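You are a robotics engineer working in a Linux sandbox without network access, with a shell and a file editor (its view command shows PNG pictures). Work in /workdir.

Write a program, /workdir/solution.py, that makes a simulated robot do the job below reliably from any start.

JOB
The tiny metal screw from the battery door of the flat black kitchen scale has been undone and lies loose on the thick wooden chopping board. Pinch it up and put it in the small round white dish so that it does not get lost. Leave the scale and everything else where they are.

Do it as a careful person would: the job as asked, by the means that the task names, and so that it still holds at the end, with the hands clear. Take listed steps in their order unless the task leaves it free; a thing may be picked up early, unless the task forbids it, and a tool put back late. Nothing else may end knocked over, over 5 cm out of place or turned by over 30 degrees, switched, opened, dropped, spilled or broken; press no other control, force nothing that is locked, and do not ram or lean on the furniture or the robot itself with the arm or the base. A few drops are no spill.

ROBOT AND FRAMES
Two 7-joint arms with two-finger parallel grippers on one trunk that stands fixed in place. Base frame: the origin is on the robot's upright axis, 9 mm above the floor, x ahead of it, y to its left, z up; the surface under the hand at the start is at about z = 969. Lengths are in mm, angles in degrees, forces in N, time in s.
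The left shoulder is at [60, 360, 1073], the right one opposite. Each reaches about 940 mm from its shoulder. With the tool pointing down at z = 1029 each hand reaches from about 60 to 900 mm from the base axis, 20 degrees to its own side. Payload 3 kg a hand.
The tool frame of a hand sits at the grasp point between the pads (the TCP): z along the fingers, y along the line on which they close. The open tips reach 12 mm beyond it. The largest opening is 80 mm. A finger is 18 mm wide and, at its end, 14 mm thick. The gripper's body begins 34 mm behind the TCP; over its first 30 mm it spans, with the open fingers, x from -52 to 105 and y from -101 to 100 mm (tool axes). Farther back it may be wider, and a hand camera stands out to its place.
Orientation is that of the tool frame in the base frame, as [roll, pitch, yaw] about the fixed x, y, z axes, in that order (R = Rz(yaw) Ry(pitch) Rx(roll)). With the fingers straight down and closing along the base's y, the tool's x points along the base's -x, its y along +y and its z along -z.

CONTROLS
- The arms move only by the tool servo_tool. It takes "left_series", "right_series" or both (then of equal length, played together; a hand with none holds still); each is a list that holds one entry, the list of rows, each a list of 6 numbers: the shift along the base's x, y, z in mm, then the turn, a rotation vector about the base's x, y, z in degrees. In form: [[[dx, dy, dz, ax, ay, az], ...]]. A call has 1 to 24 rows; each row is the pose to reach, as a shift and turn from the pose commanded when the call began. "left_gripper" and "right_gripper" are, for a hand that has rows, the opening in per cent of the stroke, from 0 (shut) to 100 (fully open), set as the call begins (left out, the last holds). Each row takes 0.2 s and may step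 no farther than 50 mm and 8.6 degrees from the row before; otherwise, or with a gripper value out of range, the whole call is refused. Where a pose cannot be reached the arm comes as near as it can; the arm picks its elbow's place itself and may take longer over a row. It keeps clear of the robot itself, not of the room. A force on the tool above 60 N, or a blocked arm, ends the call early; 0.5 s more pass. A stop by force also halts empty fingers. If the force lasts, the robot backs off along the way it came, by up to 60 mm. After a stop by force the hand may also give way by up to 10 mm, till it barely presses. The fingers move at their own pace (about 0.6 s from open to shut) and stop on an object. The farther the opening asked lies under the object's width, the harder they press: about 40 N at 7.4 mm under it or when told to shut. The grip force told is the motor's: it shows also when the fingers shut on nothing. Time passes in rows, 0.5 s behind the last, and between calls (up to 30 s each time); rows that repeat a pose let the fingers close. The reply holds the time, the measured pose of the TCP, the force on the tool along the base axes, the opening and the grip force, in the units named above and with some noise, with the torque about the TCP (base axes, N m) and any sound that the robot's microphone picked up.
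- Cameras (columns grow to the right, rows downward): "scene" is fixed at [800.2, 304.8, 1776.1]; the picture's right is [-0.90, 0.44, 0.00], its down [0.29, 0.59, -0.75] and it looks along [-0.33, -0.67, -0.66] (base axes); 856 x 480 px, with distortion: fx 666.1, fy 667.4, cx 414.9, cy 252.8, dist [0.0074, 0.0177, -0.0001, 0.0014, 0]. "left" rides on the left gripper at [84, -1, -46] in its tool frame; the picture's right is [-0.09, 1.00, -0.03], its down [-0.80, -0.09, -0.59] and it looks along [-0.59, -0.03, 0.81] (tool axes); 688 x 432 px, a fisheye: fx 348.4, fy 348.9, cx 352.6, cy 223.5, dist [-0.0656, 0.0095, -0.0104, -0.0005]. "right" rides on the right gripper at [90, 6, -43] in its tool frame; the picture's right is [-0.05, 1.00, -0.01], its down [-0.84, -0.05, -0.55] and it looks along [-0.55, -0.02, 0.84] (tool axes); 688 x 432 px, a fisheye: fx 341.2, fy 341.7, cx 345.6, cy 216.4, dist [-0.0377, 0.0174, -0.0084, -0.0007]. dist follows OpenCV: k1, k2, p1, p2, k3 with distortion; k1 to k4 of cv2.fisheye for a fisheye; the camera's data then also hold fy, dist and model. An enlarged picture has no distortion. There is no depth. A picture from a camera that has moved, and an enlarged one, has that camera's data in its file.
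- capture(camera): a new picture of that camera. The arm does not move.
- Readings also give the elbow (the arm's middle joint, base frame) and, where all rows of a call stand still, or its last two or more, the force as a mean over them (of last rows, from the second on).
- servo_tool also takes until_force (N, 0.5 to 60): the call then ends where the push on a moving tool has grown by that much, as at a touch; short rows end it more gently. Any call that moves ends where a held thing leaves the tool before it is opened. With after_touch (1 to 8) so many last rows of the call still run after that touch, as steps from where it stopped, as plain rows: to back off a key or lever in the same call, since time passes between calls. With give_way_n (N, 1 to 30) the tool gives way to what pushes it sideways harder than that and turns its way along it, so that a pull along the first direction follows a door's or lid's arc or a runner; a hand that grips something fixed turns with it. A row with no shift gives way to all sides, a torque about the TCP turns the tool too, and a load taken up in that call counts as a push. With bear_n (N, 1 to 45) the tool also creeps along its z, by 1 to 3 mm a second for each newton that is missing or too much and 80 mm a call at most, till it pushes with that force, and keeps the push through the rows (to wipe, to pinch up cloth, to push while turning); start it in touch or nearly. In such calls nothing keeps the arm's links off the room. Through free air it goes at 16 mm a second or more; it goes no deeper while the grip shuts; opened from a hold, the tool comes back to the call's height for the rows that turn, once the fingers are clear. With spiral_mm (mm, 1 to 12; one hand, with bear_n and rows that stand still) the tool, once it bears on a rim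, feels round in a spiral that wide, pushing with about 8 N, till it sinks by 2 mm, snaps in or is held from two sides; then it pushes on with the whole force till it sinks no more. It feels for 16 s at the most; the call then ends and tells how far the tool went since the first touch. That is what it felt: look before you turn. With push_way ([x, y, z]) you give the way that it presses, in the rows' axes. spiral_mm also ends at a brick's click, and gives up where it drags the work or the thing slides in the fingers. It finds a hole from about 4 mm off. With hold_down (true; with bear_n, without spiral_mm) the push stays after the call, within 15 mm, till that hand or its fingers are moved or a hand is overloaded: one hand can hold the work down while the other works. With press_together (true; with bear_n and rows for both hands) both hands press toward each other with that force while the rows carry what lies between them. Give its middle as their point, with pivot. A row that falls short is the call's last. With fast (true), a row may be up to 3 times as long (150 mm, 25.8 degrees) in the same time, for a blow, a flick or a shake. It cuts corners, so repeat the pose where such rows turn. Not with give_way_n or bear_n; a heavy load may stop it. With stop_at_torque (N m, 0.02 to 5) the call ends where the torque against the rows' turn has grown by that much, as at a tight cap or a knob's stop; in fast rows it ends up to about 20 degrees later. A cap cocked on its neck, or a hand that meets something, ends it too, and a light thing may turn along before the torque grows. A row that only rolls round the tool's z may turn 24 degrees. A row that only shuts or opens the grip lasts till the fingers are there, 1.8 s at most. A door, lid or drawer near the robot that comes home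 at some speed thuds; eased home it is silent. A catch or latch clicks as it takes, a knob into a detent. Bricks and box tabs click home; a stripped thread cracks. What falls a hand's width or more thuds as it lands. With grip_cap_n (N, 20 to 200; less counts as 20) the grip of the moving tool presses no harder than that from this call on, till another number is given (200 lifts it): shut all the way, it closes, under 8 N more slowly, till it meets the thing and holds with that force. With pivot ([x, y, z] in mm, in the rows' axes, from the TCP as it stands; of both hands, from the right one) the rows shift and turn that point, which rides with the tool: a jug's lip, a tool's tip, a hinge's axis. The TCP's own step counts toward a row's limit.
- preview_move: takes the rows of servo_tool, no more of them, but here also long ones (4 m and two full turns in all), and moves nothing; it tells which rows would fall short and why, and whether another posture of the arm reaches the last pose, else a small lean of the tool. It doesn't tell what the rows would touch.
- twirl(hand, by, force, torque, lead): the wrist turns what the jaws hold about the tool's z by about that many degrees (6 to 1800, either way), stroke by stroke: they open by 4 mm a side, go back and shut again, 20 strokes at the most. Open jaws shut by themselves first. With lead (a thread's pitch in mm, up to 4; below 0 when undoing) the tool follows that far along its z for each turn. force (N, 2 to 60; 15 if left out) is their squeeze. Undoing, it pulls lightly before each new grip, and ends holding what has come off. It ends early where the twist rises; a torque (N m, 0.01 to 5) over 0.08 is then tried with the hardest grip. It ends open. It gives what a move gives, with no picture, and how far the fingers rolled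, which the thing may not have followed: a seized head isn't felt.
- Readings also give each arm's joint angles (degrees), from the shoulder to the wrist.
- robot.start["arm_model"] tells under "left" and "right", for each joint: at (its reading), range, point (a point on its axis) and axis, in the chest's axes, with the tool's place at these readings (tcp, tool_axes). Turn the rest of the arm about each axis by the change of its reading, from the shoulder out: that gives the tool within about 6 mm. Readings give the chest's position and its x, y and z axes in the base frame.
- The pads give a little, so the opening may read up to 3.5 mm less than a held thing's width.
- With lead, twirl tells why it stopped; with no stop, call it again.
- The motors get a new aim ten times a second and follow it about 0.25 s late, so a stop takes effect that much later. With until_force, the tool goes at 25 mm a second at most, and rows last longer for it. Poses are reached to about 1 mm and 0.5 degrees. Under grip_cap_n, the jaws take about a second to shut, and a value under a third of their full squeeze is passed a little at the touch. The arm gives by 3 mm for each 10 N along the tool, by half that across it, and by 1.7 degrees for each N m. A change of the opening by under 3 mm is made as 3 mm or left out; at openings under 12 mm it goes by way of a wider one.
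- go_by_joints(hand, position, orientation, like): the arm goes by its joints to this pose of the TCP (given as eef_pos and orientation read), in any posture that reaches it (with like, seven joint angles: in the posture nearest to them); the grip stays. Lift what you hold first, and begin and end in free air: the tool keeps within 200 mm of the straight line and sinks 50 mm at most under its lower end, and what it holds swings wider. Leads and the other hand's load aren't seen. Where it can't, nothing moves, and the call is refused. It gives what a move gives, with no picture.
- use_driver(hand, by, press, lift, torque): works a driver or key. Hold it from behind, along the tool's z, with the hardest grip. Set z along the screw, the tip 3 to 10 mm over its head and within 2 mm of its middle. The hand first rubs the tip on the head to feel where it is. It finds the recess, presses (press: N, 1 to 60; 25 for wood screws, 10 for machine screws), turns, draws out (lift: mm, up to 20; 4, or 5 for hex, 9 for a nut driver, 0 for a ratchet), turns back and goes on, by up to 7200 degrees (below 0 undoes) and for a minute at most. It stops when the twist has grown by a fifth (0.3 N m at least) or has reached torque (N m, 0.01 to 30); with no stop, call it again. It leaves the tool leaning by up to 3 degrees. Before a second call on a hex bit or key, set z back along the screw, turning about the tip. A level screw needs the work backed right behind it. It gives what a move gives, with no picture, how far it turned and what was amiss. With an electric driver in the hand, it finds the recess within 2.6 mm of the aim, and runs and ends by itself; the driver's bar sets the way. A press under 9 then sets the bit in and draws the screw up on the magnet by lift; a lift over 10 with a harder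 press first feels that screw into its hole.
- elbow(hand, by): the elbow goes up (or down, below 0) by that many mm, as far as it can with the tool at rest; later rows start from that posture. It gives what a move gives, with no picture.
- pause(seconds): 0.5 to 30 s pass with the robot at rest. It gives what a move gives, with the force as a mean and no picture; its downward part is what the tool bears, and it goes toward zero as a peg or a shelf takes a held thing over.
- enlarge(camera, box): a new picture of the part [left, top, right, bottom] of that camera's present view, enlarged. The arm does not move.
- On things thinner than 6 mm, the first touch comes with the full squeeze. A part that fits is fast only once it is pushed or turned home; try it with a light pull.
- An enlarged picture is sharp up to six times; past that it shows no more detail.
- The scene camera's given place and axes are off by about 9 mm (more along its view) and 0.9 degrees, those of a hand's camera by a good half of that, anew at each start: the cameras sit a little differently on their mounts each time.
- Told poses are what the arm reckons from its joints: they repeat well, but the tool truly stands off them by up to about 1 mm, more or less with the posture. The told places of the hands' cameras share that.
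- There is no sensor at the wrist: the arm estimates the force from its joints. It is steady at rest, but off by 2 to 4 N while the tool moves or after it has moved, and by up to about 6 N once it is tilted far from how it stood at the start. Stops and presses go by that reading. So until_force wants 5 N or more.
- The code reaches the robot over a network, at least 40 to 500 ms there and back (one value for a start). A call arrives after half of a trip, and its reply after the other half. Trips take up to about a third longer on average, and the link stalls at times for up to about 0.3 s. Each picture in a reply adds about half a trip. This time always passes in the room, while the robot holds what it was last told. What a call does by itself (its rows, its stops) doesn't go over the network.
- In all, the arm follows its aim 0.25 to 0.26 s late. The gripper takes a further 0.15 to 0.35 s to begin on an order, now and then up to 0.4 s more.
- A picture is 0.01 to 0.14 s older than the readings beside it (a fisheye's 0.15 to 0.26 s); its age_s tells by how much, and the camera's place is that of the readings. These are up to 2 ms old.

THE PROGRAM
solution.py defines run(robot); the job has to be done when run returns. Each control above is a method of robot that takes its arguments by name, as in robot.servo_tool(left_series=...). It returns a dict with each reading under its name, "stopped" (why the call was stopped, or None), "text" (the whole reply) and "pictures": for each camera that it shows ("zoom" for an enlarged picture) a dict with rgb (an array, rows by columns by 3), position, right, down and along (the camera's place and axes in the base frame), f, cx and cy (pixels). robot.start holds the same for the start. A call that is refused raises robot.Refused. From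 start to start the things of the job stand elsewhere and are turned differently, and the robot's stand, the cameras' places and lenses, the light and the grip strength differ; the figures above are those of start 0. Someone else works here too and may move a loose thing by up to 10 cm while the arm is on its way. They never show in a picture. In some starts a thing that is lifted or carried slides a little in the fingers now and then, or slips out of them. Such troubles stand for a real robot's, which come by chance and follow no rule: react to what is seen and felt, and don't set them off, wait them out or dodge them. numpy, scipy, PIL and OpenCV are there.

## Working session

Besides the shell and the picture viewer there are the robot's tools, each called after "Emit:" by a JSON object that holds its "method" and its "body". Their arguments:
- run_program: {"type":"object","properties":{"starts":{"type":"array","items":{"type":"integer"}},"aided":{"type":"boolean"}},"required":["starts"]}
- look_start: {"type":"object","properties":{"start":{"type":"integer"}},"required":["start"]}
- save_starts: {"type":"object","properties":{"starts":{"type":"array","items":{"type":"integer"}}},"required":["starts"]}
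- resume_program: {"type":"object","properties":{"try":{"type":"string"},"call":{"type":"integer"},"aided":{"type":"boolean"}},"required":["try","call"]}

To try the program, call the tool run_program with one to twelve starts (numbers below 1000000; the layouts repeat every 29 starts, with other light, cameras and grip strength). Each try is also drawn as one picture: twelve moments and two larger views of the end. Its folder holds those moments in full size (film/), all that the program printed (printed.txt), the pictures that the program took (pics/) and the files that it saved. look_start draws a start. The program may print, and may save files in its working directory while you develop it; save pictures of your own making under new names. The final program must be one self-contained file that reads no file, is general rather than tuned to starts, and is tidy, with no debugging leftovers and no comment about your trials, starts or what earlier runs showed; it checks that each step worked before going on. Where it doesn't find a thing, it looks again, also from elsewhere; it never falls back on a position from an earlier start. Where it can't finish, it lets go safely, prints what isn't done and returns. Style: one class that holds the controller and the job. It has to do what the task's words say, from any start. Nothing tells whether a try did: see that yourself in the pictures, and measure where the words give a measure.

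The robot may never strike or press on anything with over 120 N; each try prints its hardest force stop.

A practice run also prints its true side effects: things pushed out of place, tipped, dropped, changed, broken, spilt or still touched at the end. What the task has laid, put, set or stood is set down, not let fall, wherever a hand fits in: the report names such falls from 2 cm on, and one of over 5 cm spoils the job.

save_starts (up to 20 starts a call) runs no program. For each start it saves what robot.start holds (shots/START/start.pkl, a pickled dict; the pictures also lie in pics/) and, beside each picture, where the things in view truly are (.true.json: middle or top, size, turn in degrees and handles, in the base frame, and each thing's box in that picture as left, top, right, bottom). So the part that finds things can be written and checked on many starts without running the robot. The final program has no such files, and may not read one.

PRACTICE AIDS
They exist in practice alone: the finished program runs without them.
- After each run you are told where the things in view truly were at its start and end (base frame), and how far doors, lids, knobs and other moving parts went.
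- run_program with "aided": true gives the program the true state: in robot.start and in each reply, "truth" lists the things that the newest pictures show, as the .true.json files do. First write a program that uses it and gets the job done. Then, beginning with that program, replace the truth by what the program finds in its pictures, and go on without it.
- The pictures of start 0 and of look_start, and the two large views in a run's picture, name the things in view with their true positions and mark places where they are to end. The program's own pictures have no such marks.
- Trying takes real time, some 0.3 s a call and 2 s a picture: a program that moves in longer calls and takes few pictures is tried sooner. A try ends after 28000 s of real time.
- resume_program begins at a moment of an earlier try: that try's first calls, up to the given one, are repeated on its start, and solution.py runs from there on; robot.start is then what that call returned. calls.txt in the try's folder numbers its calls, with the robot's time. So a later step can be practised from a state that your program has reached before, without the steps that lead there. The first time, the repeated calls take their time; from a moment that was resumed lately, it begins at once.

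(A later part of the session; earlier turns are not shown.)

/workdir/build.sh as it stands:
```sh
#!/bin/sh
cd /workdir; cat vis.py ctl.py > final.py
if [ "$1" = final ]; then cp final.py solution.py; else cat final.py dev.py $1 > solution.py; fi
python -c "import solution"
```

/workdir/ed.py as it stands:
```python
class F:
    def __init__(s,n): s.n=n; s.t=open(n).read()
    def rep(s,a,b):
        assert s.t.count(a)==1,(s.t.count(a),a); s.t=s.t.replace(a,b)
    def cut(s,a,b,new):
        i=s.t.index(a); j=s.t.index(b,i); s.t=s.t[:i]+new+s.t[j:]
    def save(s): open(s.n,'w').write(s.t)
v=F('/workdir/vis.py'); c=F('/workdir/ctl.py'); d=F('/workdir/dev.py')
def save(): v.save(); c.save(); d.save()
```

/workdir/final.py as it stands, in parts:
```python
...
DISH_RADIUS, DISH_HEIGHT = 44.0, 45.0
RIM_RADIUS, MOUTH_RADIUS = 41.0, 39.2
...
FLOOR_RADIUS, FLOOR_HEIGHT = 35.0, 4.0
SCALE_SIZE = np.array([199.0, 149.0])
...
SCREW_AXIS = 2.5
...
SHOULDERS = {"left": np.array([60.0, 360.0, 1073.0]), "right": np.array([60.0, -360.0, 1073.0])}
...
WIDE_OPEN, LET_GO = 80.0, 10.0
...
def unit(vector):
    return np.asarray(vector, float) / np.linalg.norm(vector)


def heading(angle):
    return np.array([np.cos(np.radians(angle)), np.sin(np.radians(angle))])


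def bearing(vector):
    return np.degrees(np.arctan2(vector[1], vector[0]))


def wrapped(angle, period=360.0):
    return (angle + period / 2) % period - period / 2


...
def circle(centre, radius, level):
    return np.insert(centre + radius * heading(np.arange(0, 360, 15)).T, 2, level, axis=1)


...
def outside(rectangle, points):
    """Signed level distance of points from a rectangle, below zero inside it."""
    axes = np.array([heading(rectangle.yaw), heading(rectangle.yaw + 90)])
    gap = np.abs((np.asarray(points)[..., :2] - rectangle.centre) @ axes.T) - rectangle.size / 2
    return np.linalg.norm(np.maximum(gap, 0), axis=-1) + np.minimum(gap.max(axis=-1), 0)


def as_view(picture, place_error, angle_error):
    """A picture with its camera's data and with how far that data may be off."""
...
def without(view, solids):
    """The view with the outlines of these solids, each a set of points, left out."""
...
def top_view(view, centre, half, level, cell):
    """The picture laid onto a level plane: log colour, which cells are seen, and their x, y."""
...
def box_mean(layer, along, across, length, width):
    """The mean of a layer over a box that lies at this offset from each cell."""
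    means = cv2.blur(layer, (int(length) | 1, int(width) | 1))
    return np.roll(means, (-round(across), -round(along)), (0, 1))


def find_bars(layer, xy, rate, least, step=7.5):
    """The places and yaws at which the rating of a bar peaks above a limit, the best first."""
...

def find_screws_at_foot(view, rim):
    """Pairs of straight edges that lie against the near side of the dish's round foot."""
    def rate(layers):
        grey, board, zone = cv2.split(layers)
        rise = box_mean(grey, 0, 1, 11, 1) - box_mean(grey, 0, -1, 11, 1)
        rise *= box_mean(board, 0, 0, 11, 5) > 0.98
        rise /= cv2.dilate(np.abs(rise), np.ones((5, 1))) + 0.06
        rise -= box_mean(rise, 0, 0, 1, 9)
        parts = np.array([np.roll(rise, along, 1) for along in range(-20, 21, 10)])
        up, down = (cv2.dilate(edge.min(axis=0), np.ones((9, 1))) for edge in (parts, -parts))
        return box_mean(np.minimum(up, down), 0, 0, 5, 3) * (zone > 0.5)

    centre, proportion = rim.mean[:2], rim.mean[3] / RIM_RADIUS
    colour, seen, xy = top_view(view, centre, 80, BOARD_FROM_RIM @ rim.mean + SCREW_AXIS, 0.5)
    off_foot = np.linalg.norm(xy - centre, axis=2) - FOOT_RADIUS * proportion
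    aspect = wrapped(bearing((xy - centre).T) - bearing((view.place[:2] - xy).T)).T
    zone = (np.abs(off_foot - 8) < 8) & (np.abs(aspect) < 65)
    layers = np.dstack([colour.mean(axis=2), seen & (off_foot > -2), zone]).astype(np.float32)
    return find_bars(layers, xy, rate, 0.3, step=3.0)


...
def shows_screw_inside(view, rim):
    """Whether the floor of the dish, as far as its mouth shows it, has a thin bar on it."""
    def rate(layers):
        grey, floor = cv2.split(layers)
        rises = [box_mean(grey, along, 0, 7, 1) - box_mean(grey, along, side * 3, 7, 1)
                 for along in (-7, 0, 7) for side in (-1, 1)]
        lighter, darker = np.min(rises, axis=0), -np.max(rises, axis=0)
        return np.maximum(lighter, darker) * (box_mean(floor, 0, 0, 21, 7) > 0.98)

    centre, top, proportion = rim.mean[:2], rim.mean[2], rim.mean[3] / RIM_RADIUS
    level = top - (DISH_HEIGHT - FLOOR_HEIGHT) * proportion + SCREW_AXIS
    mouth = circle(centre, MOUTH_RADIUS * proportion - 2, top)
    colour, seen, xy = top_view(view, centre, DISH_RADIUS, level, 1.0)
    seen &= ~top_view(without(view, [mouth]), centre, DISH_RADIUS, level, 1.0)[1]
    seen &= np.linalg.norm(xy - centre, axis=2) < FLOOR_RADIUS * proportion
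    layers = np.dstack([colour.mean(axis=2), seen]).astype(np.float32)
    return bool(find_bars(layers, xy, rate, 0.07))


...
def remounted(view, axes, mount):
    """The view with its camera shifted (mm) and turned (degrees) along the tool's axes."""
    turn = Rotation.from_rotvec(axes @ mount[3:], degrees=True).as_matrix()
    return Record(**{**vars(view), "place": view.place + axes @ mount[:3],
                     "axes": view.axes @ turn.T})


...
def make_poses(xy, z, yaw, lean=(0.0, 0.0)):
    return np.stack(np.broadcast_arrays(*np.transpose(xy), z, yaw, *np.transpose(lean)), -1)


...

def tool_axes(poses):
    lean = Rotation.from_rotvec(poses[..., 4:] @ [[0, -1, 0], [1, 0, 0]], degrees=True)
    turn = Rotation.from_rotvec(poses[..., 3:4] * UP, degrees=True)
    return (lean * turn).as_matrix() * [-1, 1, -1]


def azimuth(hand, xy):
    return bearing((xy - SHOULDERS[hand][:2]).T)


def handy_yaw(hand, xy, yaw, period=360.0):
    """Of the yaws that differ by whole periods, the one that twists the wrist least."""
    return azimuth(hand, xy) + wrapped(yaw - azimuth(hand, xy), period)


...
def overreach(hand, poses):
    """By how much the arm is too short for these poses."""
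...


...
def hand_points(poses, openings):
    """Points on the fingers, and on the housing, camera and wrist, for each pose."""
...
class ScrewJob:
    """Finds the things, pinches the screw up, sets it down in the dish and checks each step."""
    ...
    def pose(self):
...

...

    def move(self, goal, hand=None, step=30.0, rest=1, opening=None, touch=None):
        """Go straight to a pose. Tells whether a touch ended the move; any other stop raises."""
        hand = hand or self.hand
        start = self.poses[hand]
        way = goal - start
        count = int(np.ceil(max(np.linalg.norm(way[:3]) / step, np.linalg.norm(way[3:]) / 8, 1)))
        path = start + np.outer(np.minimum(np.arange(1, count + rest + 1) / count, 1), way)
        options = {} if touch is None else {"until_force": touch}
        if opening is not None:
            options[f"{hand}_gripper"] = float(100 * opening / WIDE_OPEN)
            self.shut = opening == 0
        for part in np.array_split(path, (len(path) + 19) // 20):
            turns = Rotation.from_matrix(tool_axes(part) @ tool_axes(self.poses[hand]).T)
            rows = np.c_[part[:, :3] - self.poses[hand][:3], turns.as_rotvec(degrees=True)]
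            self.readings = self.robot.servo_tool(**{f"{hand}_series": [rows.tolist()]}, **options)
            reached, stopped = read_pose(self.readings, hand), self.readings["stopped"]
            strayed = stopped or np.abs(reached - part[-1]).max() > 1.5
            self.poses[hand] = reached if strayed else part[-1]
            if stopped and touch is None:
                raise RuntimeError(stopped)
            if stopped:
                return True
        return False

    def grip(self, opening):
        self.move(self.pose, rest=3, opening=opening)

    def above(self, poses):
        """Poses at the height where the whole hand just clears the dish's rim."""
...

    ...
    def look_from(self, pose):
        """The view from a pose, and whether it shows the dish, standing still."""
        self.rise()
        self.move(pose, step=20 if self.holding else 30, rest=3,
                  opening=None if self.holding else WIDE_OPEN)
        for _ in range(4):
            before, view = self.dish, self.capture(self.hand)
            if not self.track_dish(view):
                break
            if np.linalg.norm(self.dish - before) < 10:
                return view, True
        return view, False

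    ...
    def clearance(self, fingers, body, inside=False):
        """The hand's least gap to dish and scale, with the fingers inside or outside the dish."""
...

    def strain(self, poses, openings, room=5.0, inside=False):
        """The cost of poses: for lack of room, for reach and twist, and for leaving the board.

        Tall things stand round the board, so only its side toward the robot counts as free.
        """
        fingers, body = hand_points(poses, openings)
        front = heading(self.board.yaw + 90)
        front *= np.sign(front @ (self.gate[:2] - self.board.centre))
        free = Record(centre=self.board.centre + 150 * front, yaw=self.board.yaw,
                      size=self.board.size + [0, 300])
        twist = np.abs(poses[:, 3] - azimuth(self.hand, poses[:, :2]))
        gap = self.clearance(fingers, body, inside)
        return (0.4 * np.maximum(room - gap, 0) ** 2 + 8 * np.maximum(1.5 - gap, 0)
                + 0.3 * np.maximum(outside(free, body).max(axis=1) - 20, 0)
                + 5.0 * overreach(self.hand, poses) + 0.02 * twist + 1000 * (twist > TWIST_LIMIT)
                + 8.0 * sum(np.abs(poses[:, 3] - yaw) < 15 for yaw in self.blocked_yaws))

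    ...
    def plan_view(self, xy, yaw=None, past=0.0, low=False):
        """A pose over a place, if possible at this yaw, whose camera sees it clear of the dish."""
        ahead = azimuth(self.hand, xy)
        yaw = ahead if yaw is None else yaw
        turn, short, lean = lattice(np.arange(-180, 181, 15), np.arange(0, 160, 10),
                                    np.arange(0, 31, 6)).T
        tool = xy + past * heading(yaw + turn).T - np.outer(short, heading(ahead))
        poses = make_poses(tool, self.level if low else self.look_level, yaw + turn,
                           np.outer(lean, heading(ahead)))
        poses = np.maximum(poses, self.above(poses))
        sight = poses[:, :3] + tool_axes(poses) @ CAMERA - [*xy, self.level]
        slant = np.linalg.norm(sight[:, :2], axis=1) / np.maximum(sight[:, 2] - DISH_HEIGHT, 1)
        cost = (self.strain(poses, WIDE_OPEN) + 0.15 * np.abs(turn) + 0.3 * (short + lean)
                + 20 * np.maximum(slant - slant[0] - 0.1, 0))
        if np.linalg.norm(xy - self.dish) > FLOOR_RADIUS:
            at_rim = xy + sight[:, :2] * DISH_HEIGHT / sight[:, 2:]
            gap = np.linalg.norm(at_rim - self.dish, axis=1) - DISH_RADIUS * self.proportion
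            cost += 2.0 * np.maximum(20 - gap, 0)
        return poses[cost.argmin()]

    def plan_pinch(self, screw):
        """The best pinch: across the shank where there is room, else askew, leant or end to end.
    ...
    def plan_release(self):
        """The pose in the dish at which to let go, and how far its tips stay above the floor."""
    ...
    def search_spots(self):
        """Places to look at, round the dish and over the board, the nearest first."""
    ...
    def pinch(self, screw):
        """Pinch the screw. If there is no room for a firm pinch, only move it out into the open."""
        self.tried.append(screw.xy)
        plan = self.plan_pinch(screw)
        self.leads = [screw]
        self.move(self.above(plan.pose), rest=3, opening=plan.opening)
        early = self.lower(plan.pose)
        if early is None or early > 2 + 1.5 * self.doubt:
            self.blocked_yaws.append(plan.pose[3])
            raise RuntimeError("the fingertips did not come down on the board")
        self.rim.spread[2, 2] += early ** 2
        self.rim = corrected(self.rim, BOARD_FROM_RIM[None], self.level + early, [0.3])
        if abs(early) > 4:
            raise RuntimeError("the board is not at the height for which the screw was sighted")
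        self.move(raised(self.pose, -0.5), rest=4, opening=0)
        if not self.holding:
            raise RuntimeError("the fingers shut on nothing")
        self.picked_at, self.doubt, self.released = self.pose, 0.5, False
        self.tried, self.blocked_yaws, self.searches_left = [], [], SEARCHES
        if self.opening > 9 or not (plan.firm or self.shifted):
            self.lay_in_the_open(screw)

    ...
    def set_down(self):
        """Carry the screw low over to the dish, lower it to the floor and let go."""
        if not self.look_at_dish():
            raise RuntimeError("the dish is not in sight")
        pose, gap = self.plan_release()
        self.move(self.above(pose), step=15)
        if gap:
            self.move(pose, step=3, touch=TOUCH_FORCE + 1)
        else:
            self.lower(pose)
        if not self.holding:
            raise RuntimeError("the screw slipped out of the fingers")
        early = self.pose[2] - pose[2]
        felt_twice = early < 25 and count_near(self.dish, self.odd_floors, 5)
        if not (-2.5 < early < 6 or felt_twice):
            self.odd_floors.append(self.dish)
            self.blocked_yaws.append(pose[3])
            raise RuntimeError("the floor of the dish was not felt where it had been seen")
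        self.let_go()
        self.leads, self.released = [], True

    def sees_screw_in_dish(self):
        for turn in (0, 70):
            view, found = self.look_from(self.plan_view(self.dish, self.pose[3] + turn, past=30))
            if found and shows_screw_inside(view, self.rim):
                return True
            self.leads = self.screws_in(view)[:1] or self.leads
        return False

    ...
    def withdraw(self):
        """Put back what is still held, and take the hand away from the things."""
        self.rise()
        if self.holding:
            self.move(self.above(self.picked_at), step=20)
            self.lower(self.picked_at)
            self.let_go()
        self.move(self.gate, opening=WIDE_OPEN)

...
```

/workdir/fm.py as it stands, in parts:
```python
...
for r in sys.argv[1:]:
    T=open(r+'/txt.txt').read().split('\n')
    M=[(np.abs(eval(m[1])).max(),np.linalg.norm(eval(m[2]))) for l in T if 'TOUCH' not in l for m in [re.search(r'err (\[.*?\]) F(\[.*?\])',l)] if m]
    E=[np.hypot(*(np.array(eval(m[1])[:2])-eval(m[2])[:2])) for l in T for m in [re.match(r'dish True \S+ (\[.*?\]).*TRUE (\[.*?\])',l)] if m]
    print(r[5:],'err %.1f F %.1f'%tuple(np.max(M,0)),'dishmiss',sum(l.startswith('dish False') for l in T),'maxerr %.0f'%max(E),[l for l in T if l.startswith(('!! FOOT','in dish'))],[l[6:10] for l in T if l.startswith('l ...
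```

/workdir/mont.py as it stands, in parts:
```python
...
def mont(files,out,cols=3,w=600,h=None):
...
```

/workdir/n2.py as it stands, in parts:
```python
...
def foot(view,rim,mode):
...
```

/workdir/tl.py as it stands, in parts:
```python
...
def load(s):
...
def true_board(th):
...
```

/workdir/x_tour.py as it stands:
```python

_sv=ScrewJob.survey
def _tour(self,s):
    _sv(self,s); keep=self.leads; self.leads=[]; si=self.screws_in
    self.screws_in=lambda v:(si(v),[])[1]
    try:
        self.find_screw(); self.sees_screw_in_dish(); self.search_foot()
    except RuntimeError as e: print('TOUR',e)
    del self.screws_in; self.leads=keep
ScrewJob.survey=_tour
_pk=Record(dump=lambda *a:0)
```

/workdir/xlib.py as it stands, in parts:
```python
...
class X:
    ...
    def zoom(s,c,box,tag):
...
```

```bash
cd /workdir && export OMP_NUM_THREADS=1 OPENBLAS_NUM_THREADS=1 && cat > t16.py <<'EOF'
"""Offline: least gap between the hand and the tall things, for planned poses with the dish moved at random."""
import pickle,sys; from final import *; from tl import true_board
A=pickle.load(open('things.pkl','rb'))
def gap(th,path):
    P=np.vstack([a+np.outer(np.linspace(0,1,9),b-a) for a,b in zip(path,path[1:])]); b=list(hand_points(P,80.))[1]; g=np.full(len(P),300.)
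    for n in('microwave','toaster','kitchen roll'):
        if n not in th: continue
        t=th[n]; c=np.array(t['centre'][:2])
        d=np.linalg.norm(b[...,:2]-c,axis=-1)-t['size'][0]/2 if 'roll' in n else outside(Record(centre=c,yaw=t['yaw'],size=np.array(t['size'][:2])),b)
        g=np.minimum(g,np.maximum(d,b[...,2]-t['foot_top_z'][1]).min(1))
    return round(g.min()),round(float(g.argmin()//9+g.argmin()%9/8),1)
def f(a):
    s,k=a; th=A[s]; g=np.random.default_rng(s*100+k); B=true_board(th); K=th['kitchen scale']; p=K['size'][1]/199; D=th['ramekin']; S=th['screw']
    j=ScrewJob.__new__(ScrewJob); j.blocked_yaws=[]; j.shut=False; j.doubt=.5; j.board=B; j.scale=Record(centre=np.array(K['centre'][:2]),yaw=K['yaw']+90,size=SCALE_SIZE*p)
    xy=d0=np.array(D['centre'][:2]); sc=Record(xy=np.array(S['centre'][:2]),yaw=S['yaw']+90*(S['size'][1]>S['size'][0]))
    while k:
        xy=d0+g.uniform(40,100)*heading(g.uniform(0,360))
        if outside(B,xy)<-44 and outside(j.scale,xy)>50 and np.linalg.norm(xy-sc.xy)>62: break
    j.rim=Record(mean=np.r_[xy,D['foot_top_z'][1],41*p]); j.hand=min(SHOULDERS,key=lambda h:np.linalg.norm(d0-SHOULDERS[h][:2])); sh=SHOULDERS[j.hand][:2]; ah=azimuth(j.hand,d0)
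    j.gate=make_poses(sh+heading(ah)*max(310,np.linalg.norm(d0-sh)-380),j.look_level,ah); j.poses={j.hand:j.gate}; j.readings={j.hand+'_opening':80.}; path=[j.gate]
    def mv(q,**k): path.append(q); j.poses[j.hand]=q
    j.move=mv; go=getattr(j,'travel',mv)
    try:
        go(j.plan_view(xy)); go(j.plan_view(sc.xy,handy_yaw(j.hand,sc.xy,sc.yaw,180))); pl=j.plan_pinch(sc); go(j.above(pl.pose)); mv(pl.pose); mv(j.above(pl.pose))
        cl=j.clearance(*hand_points(pl.pose[None],pl.opening))[0]
        go(j.plan_view(xy,None,0,True)); R,gp=j.plan_release(); go(j.above(R)); mv(R); mv(j.above(R)); go(j.plan_view(xy,R[3],past=30)); go(j.gate)
    except RuntimeError as e: return (s,k),None
    n=gap(th,path); path[:]=[j.above(pl.pose)]; j.poses[j.hand]=path[0]
    for q in j.search_spots(): go(j.plan_view(q))
    for t in(0,70): go(j.plan_view(xy,j.pose[3]+t,past=30))
    t=gap(th,path); path[:]=path[-1:]
    for yaw in azimuth(j.hand,xy)+np.linspace(-160,160,8): go(j.plan_view(xy-50*heading(yaw),yaw))
    return (s,k),n,t,gap(th,path),cl,pl.firm,j.clearance(*hand_points(R[None],10.),True)[0],gp
if __name__=='__main__':
    from multiprocessing import Pool
    with Pool(2) as P: R=P.map(f,[(s,k) for s in range(29) for k in range(int(sys.argv[1]))])
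    print('unplanned',[r[0] for r in R if not r[1]]); R=[r for r in R if r[1]]
    for i,n in((1,'normal'),(2,'tour'),(3,'foot')):
        G=np.array([r[i][0] for r in R]); print(n,len(G),'<20',(G<20).sum(),'<0',(G<0).sum(),'<-15',(G<-15).sum(),[(r[0],r[i]) for r in sorted(R,key=lambda r:r[i])[:5]])
    print('pinch clear',np.sort([r[4] for r in R])[:5].round(1),'weak',sum(not r[5] for r in R),'release clear',np.sort([r[6] for r in R])[:4].round(1),'gap',np.sort([r[7] for r in R])[-4:])
EOF
time python t16.py 6
```

```text
unplanned []
normal 174 <20 2 <0 0 <-15 0 [((12, 2), (12, 10.0)), ((16, 2), (13, 1.0)), ((3, 1), (29, 10.0)), ((1, 4), (39, 10.0)), ((3, 2), (40, 9.9))]
tour 174 <20 18 <0 5 <-15 1 [((3, 1), (-23, 8.0)), ((12, 5), (-8, 8.4)), ((3, 2), (-5, 8.0)), ((1, 0), (-2, 8.5)), ((16, 2), (-2, 8.5))]
foot 174 <20 26 <0 7 <-15 2 [((16, 2), (-39, 2.2)), ((3, 1), (-18, 2.1)), ((12, 2), (-13, 7.9)), ((1, 4), (-11, 6.6)), ((3, 2), (-8, 2.2))]
pinch clear [1.6 2.9 3.5 3.7 3.7] weak 15 release clear [1.9 1.9 2.6 3.1] gap [ 6.  9.  9. 12.]
real	6m54.258s
user	12m16.220s
sys	1m11.394s
```

```bash
cd /workdir && export OMP_NUM_THREADS=1 OPENBLAS_NUM_THREADS=1 && cat > t17.py <<'EOF'
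"""Collect steep dish views (with the program's own rim estimate) from txt.txt + pics."""
import pickle,json,re,glob; from final import *
O=[]
for r in sorted(glob.glob('runs/01[2-9]_*')+glob.glob('runs/02*')):
    try: T=open(r+'/txt.txt').read().split('\n')
    except OSError: continue
    m=[re.match(r'survey (\w+).*mount (\[.*\])',l) for l in T if l.startswith('survey')]
    if not m: continue
    h,mount=m[0][1],np.array(eval(m[0][2])); z=min(glob.glob(r+'/pics/*zoom.png'))
    F=[z]+[f for f in sorted(glob.glob(f'{r}/pics/*_{h}.png')) if f>z]; D=[i for i,l in enumerate(T) if l.startswith('dish')]
    if len(F)!=len(D): print('skip',r); continue
    for f,i in list(zip(F,D))[1:]:
        if not T[i].startswith('dish True'): continue
        mv=next(l for l in T[i::-1] if ' move [' in l); pose=np.array(eval(re.search(r'\[.*?\]',mv)[0])); op=float(re.search(r' o([-\d.]+)',mv)[1])
        if op<70: continue
        P=json.load(open(f[:-3]+'json')); P['rgb']=cv2.imread(f)[...,::-1].copy(); rim=Record(mean=np.array(eval(re.search(r'\[.*?\]',T[i])[0])))
        v=remounted(as_view(P,1,.5),tool_axes(pose),mount); d=np.linalg.norm(v.place[:2]-rim.mean[:2])
        if d>125: continue
        ins=not any(l.startswith(('plan_pinch','!! FOOT')) for l in T[i:])
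        O.append((f[5:-4].replace('pics/',''),ins,d,v,rim))
pickle.dump(O,open('inside2.pkl','wb')); print(len(O),sum(o[1] for o in O))
EOF
python t17.py; cat > t18.py <<'EOF'
import pickle,final,sys; from final import *
O=pickle.load(open('inside2.pkl','rb'))+[(f'{r[0]}/{r[1]}',r[2],r[4],*r[5]) for r in pickle.load(open('inside.pkl','rb')) if r[0]<'012']
def score(o):
    fb=final.find_bars; sc=[]
    def spy(l,xy,rate,least,**k): b=fb(l,xy,rate,0.,**k); sc.append(b[0] if b else Record(score=0,xy=o[4].mean[:2],yaw=0)); return b
    final.find_bars=spy; shows_screw_inside(o[3],o[4]); final.find_bars=fb; b=sc[0]; e=b.xy-o[4].mean[:2]
    return round(float(b.score),3),o[0],o[1],round(o[2]),round(np.hypot(*e)),round(abs(wrapped(b.yaw-bearing(e),180)))
if __name__=='__main__':
    R=[score(o) for o in O]
    I=sorted(r for r in R if r[2] and r[3]<95); E=sorted((r for r in R if not r[2]),reverse=True)
    print(len(I),[r[0] for r in I[:12]],I[len(I)//2][0],I[0][1]); print(len(E),[(r[0],r[1],*r[3:]) for r in E[:6]])
EOF
python t18.py
```

```text
277 66
70 [0.008, 0.011, 0.016, 0.019, 0.028, 0.072, 0.075, 0.093, 0.114, 0.129, 0.138, 0.141] 0.208 015_start33/198_left
230 [(0.245, '020_start65/068_left', 115, 19, 48), (0.217, '020_start78/063_left', 119, 31, 79), (0.171, '020_start90/043_left', 117, 27, 39), (0.165, '020_start71/068_left', 119, 27, 44), (0.117, '020_start78/038_left', 119, 27, 45), (0.114, '016_start28/030_left', 109, 24, 48)]
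```

```bash
cd /workdir && export OMP_NUM_THREADS=1 OPENBLAS_NUM_THREADS=1 && cat > t19.py <<'EOF'
from t18 import *; from mont import mont
R=[(score(o),o) for o in O if o[2]<95]
I=sorted((r for r in R if r[0][2]),key=lambda r:r[0]); E=sorted((r for r in R if not r[0][2]),key=lambda r:r[0],reverse=True)
print([r[0] for r in I[:7]]); print(len(E),[r[0] for r in E[:5]])
ims=[]
for s,o in I[:7]+E[:5]:
    v,rim=o[3:]; c=top_view(v,rim.mean[:2],44,rim.mean[2]-rim.mean[3]+2.5,.44)[0].mean(2); im=np.clip((c-np.median(c[60:140,60:140]))*200+110,0,255).astype(np.uint8)
    cv2.putText(im,f'{s[2]} {s[0]}',(4,18),0,.6,0,2); ims.append(im)
mont(ims,'v/a.png',6,200,200)
EOF
python t19.py
```

```text
[(0.008, '015_start33/198_left', True, 81, 11, 0), (0.011, '015_start33/216_left', True, 88, 12, 40), (0.016, '015_start33/227_left', True, 84, 25, 68), (0.019, '015_start33/218_left', True, 92, 20, 51), (0.028, '015_start33/231_left', True, 54, 28, 83), (0.072, '015_start30/072_right', True, 63, 6, 60), (0.075, '014_start14/068_left', True, 73, 9, 32)]
118 [(0.095, '020_start68/032_right', False, 58, 28, 84), (0.069, '020_start86/009_left', False, 90, 18, 34), (0.066, '020_start72/009_left', False, 94, 12, 56), (0.052, '019_start57/009_left', False, 90, 19, 40), (0.05, '020_start90/037_left', False, 60, 31, 69)]
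```

View /workdir/v/a.png

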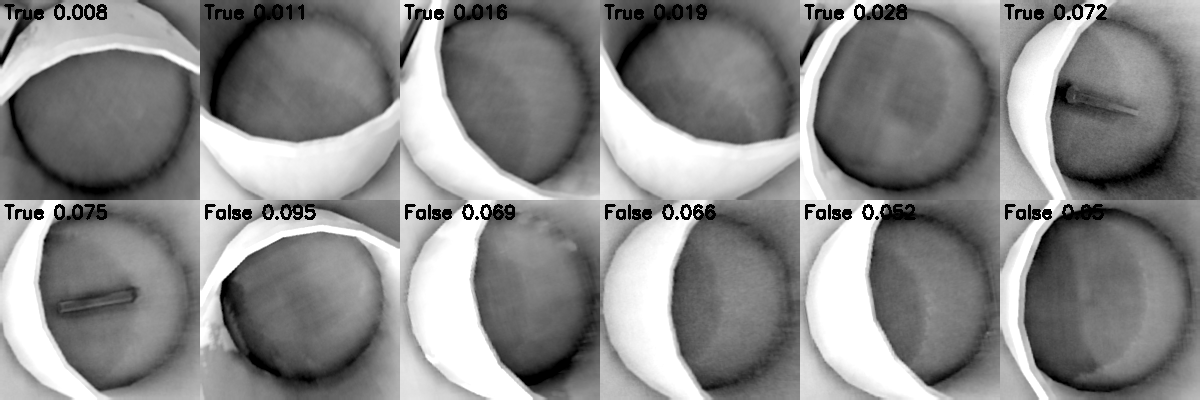

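```bash
cd /workdir && export OMP_NUM_THREADS=1 OPENBLAS_NUM_THREADS=1 && cat > t20.py <<'EOF'
from t18 import *
O=[(o[0],o[1] and not o[0].startswith('015_start33'),*o[2:]) for o in O]
def mk(span,soft):
    def rate(layers):
        grey, board, zone = cv2.split(layers)
        rise = box_mean(grey, 0, 1, 11, 1) - box_mean(grey, 0, -1, 11, 1)
        rise *= box_mean(board, 0, 0, 11, 5) > 0.98
        rise /= cv2.dilate(np.abs(rise), np.ones((5, 1))) + soft
        rise -= box_mean(rise, 0, 0, 1, 9)
        parts = np.array([np.roll(rise, along, 1) for along in range(-span, span+1, 10)])
        up, down = (cv2.dilate(edge.min(axis=0), np.ones((9, 1))) for edge in (parts, -parts))
        return box_mean(np.minimum(up, down), 0, 0, 5, 3) * (zone > 0.5)
    return rate
V=[(20,.06),(15,.06),(10,.06)]
def f(o):
    view,rim=o[3:]
    centre, top, proportion = rim.mean[:2], rim.mean[2], rim.mean[3] / RIM_RADIUS
    level = top - (DISH_HEIGHT - FLOOR_HEIGHT) * proportion + SCREW_AXIS
    mouth = circle(centre, MOUTH_RADIUS * proportion - 2, top)
    colour, seen, xy = top_view(view, centre, DISH_RADIUS, level, .5)
    seen &= ~top_view(without(view, [mouth]), centre, DISH_RADIUS, level, .5)[1]
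    seen &= np.linalg.norm(xy - centre, axis=2) < FLOOR_RADIUS * proportion
    layers = np.dstack([colour.mean(axis=2), seen, seen]).astype(np.float32)
    return [round(float(max([b.score for b in find_bars(layers,xy,mk(*k),0.,3.)],default=0)),2) for k in V]
from multiprocessing import Pool
cv2.setNumThreads(1)
with Pool(2) as p: S=np.array(p.map(f,O))
ins=np.array([o[1] for o in O]); d=np.array([o[2] for o in O])
for i,k in enumerate(V): print(k,'true',np.sort(S[ins&(d<95),i])[:8],np.median(S[ins&(d<95),i]),'empty steep',np.sort(S[~ins&(d<95),i])[-4:],'slant',np.sort(S[~ins&(d>=95),i])[-4:])
EOF
python t20.py
```

```text
(20, 0.06) true [0.18 0.18 0.21 0.21 0.22 0.23 0.24 0.24] 0.33 empty steep [0.17 0.17 0.2  0.21] slant [0.19 0.23 0.23 0.27]
(15, 0.06) true [0.28 0.28 0.29 0.29 0.3  0.31 0.31 0.31] 0.42 empty steep [0.21 0.21 0.22 0.24] slant [0.23 0.26 0.27 0.34]
(10, 0.06) true [0.36 0.36 0.37 0.38 0.38 0.39 0.4  0.4 ] 0.52 empty steep [0.26 0.26 0.27 0.34] slant [0.36 0.4  0.42 0.47]
```

```bash
cd /workdir && export OMP_NUM_THREADS=1 OPENBLAS_NUM_THREADS=1 && python - <<'EOF'
t=open('t20.py').read()
i=t.index('def mk'); j=t.index('def f(o)')
t=t[:i]+'''def mk(kind,a,b):
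    def rate(layers):
        grey, floor, zone = cv2.split(layers)
        if kind=='pair':
            rise = box_mean(grey, 0, 1, 11, 1) - box_mean(grey, 0, -1, 11, 1)
            rise *= box_mean(floor, 0, 0, 11, 5) > 0.98
            rise -= box_mean(rise, 0, 0, 1, b)
            parts = np.array([np.roll(rise, along, 1) for along in range(-a, a+1, 10)])
            up, down = (cv2.dilate(edge.min(axis=0), np.ones((9, 1))) for edge in (parts, -parts))
            return 10*box_mean(np.minimum(up, down), 0, 0, 5, 3)
        fine = (box_mean(grey,0,0,13,1)-box_mean(grey,0,0,13,b))*(box_mean(floor,0,0,13,b)>.98)
        P=[np.roll(fine,k,1) for k in(-a,0,a)]
        c=np.min([box_mean(p*q,0,0,1,13) for p,q in itertools.combinations(P,2)],axis=0)
        return 10*np.sqrt(np.maximum(c,0))
    return rate
V=[('pair',15,9),('pair',15,5),('pair',10,5),('corr',14,5),('corr',14,7),('corr',17,7)]
'''+t[j:]
t=t.replace("default=0)),2)","default=0)),3)").replace("0.,3.)","0.,4.)")
open('t21.py','w').write(t)
EOF
python t21.py
```

```text
('pair', 15, 9) true [0.579 0.584 0.594 0.602 0.706 0.772 0.773 0.828] 1.317 empty steep [0.321 0.326 0.539 1.014] slant [0.704 0.839 0.909 1.037]
('pair', 15, 5) true [0.371 0.44  0.473 0.494 0.498 0.576 0.592 0.612] 1.012 empty steep [0.183 0.191 0.463 0.908] slant [0.399 0.453 0.598 0.972]
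('pair', 10, 5) true [0.508 0.532 0.606 0.613 0.651 0.659 0.711 0.741] 1.183 empty steep [0.327 0.355 1.158 1.464] slant [0.67  0.777 0.845 1.372]
('corr', 14, 5) true [0.208 0.289 0.293 0.293 0.311 0.313 0.326 0.339] 0.535 empty steep [0.158 0.28  0.376 0.382] slant [0.297 0.341 0.4   0.647]
('corr', 14, 7) true [0.325 0.412 0.427 0.431 0.485 0.489 0.498 0.502] 0.774 empty steep [0.221 0.234 0.484 0.592] slant [0.469 0.546 0.638 0.911]
('corr', 17, 7) true [0.293 0.357 0.379 0.424 0.438 0.458 0.479 0.489] 0.699 empty steep [0.204 0.219 0.345 0.521] slant [0.438 0.464 0.556 0.567]
```

```bash
cd /workdir && export OMP_NUM_THREADS=1 OPENBLAS_NUM_THREADS=1 && sed -i "s/proportion - 2, top/proportion - 4, top/; s/^V=.*/V=[('pair',15,5),('pair',15,3),('pair',20,5)]/" t21.py && echo "print([(O[i][0],round(d[i]),S[i,0]) for i in np.argsort(-S[:,0]*~ins)[:5]])" >> t21.py && python t21.py
```

```text
('pair', 15, 5) true [0.371 0.44  0.466 0.473 0.494 0.498 0.576 0.592] 0.982 empty steep [0.174 0.176 0.183 0.191] slant [0.317 0.324 0.362 0.551]
('pair', 15, 3) true [0.171 0.192 0.196 0.21  0.235 0.262 0.288 0.312] 0.492 empty steep [0.077 0.081 0.081 0.104] slant [0.154 0.154 0.194 0.249]
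('pair', 20, 5) true [0.061 0.29  0.345 0.402 0.424 0.426 0.434 0.435] 0.761 empty steep [0.12  0.122 0.131 0.168] slant [0.126 0.21  0.22  0.249]
[('020_start71/068_left', 119, np.float64(0.551)), ('020_start78/038_left', 119, np.float64(0.362)), ('020_start78/063_left', 119, np.float64(0.324)), ('020_start90/043_left', 117, np.float64(0.317)), ('020_start65/043_left', 116, np.float64(0.294))]
```

```bash
cd /workdir && export OMP_NUM_THREADS=1 OPENBLAS_NUM_THREADS=1 && cat > e4.py <<'EOF'
from ed import *
v.cut('''def find_screws_at_foot(view, rim):''','''    centre, proportion = rim.mean[:2], rim.mean[3] / RIM_RADIUS
''','''def rise_across(grey, usable):
    """How much lighter it gets across a short stretch of a bar's edge."""
    rise = box_mean(grey, 0, 1, 11, 1) - box_mean(grey, 0, -1, 11, 1)
    return rise * (box_mean(usable, 0, 0, 11, 5) > 0.98)


def edge_pairs(rise, width, span):
    """How strongly a rising and a falling edge, both sharp and straight, run side by side."""
    rise = rise - box_mean(rise, 0, 0, 1, width)
    parts = np.array([np.roll(rise, along, 1) for along in range(-span, span + 1, 10)])
    up, down = (cv2.dilate(edge.min(axis=0), np.ones((9, 1))) for edge in (parts, -parts))
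    return box_mean(np.minimum(up, down), 0, 0, 5, 3)


def find_screws_at_foot(view, rim):
    """Pairs of straight edges that lie against the near side of the dish's round foot."""
    def rate(layers):
        grey, board, zone = cv2.split(layers)
        rise = rise_across(grey, board)
        rise /= cv2.dilate(np.abs(rise), np.ones((5, 1))) + 0.06
        return edge_pairs(rise, 9, 20) * (zone > 0.5)

''')
v.cut('''    """Whether the floor of the dish, as far as''','''    centre, top, proportion = rim.mean[:2]''','''    """Whether a pair of straight edges lies on as much of the dish's floor as its mouth shows."""
    def rate(layers):
        return edge_pairs(rise_across(*cv2.split(layers)), 5, 15)

''')
v.rep("MOUTH_RADIUS * proportion - 2, top)","MOUTH_RADIUS * proportion - 4, top)")
v.rep("top_view(view, centre, DISH_RADIUS, level, 1.0)","top_view(view, centre, DISH_RADIUS, level, 0.5)")
v.rep("centre, DISH_RADIUS, level, 1.0)[1]","centre, DISH_RADIUS, level, 0.5)[1]")
v.rep("find_bars(layers, xy, rate, 0.07)","find_bars(layers, xy, rate, 0.03, step=4.0)")

c.rep('''def tool_axes(poses):''','''def bowed(start, goal, bow, shares):
    """Poses at these shares of a way that halfway lies off the straight line by a level vector."""
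    aside = np.outer(np.sin(np.pi * shares), make_poses(bow, 0.0, 0.0))
    return start + np.outer(shares, goal - start) + aside


def tool_axes(poses):''')
c.cut('''    def move(self, goal''','''        options = {} if touch''','''    def move(self, goal, hand=None, step=30.0, rest=1, opening=None, touch=None, bow=(0.0, 0.0)):
        """Go to a pose. Tells whether a touch ended the move; any other stop raises."""
        hand = hand or self.hand
        start = self.poses[hand]
        length = np.linalg.norm((goal - start)[:3]) + np.pi * np.linalg.norm(bow)
        count = int(np.ceil(max(length / step, np.linalg.norm((goal - start)[3:]) / 8, 1)))
        path = bowed(start, goal, bow, np.minimum(np.arange(1, count + rest + 1) / count, 1))
''')
c.rep('''    def grip(self, opening):''','''    def travel(self, goal, **options):
        """Cross over to a pose, bowing inward where the turning hand would swing off the board."""
        inward = unit(self.board.centre - (self.pose + goal)[:2] / 2)
        depths, shares = np.arange(0.0, 81.0, 10.0), np.linspace(0, 1, 13)
        juts = [self.jut(bowed(self.pose, goal, depth * inward, shares)).max() for depth in depths]
        depth = depths[np.argmin(np.maximum(juts, 25) + 0.2 * depths)]
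        self.move(goal, bow=depth * inward, **options)

    def grip(self, opening):''')
c.rep('''        self.move(pose, step=20 if self.holding else 30, rest=3,
                  opening=None''','''        self.travel(pose, step=20 if self.holding else 30, rest=3,
                    opening=None''')
c.rep("self.move(self.above(plan.pose), rest=3","self.travel(self.above(plan.pose), rest=3")
c.rep("self.move(self.above(pose), step=15)","self.travel(self.above(pose), step=15)")
c.rep("self.move(self.above(self.picked_at), step=20)","self.travel(self.above(self.picked_at), step=20)")
c.rep("self.move(self.gate, opening=WIDE_OPEN)","self.travel(self.gate, opening=WIDE_OPEN)")
c.cut('''    def strain(self''','''                + 5.0 * overreach(self.hand, poses) + 0.02''','''    def jut(self, poses):
        """How far the hand sticks out past the board, round which tall things stand.

        Only the side of the board toward the robot counts as free.
        """
        _, body = hand_points(poses, 0.0)
        front = heading(self.board.yaw + 90)
        front *= np.sign(front @ (self.gate[:2] - self.board.centre))
        free = Record(centre=self.board.centre + 150 * front, yaw=self.board.yaw,
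                      size=self.board.size + [0, 300])
        return outside(free, body).max(axis=1)

    def strain(self, poses, openings, room=5.0, inside=False):
        """The cost of poses: for lack of room, for reach and twist, and for leaving the board."""
        twist = np.abs(poses[:, 3] - azimuth(self.hand, poses[:, :2]))
        gap = self.clearance(*hand_points(poses, openings), inside)
        return (0.4 * np.maximum(room - gap, 0) ** 2 + 8 * np.maximum(1.5 - gap, 0)
                + 0.3 * np.maximum(self.jut(poses) - 20, 0)
''')
c.rep('''                + 20 * np.maximum(slant - slant[0] - 0.1, 0))
''','''                + 20 * np.maximum(slant - slant[0] - 0.1, 0)
                + 3 * np.maximum(self.jut(poses) - 45, 0))
''')
c.rep("for turn in (0, 70):","for turn in (0, 70, -140):")
save()
EOF
python e4.py && ./build.sh && awk 'length>100{print FILENAME": "FNR}' final.py
sed -i 's/    def mv(q,\*\*k): path.append(q); j.poses\[j.hand\]=q/    def mv(q,bow=(0.,0.),**k): path.extend(bowed(j.pose,q,bow,np.arange(1,5)\/4)); j.poses[j.hand]=q/' t16.py && time python t16.py 6
```

```text
/workdir/final.py:53: RuntimeWarning: invalid value encountered in divide
  return np.asarray(vector, float) / np.linalg.norm(vector)
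multiprocessing.pool.RemoteTraceback: 
"""
Traceback (most recent call last):
  File "/workdir/t16.py", line 31, in f
    t=gap(th,path); path[:]=path[-1:]
  File "/workdir/t16.py", line 11, in gap
    return round(g.min()),round(float(g.argmin()//9+g.argmin()%9/8),1)
           ~~~~~^^^^^^^^^
ValueError: cannot convert float NaN to integer
"""

The above exception was the direct cause of the following exception:

Traceback (most recent call last):
  File "/workdir/t16.py", line 36, in <module>
    with Pool(2) as P: R=P.map(f,[(s,k) for s in range(29) for k in range(int(sys.argv[1]))])
                         ~~~~~^^^^^^^^^^^^^^^^^^^^^^^^^^^^^^^^^^^^^^^^^^^^^^^^^^^^^^^^^^^^^^^
ValueError: cannot convert float NaN to integer

real	9m1.375s
user	14m48.334s
sys	1m45.739s
```

```bash
cd /workdir && export OMP_NUM_THREADS=1 OPENBLAS_NUM_THREADS=1 && python - <<'EOF'
from ed import *
c.rep("inward = unit(self.board.centre - (self.pose + goal)[:2] / 2)","inward = heading(bearing(self.board.centre - (self.pose + goal)[:2] / 2))")
save()
EOF
./build.sh; sed -i 's/np.linspace(0,1,9)/np.linspace(0,1,3)/; s/for s in range(29) for k/for s in (0,1,3,5,8,10,11,12,14,16,24,25,26,28) for k/' t16.py; time python t16.py 6 2>&1 | tail -6
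```

```text
unplanned []
normal 84 <20 2 <0 0 <-15 0 [((12, 2), (12, 13.2)), ((16, 2), (13, 1.2)), ((3, 1), (29, 13.2)), ((1, 4), (39, 13.2)), ((3, 2), (40, 13.1))]
tour 84 <20 8 <0 0 <-15 0 [((12, 5), (8, 11.9)), ((11, 1), (11, 12.0)), ((12, 2), (13, 12.0)), ((16, 2), (14, 10.9)), ((3, 1), (15, 10.6))]
foot 84 <20 7 <0 3 <-15 0 [((3, 1), (-7, 3.5)), ((12, 2), (-7, 7.5)), ((3, 2), (-3, 2.9)), ((16, 2), (3, 1.2)), ((16, 3), (4, 2.6))]
pinch clear [2.9 3.5 3.7 3.7 3.7] weak 8 release clear [1.9 1.9 2.6 3.1] gap [ 6.  9.  9. 12.]
real	4m53.212s
user	7m51.646s
sys	0m54.148s
```

```bash
cd /workdir && ./build.sh x_tour.py && echo built
```

```text
built
```

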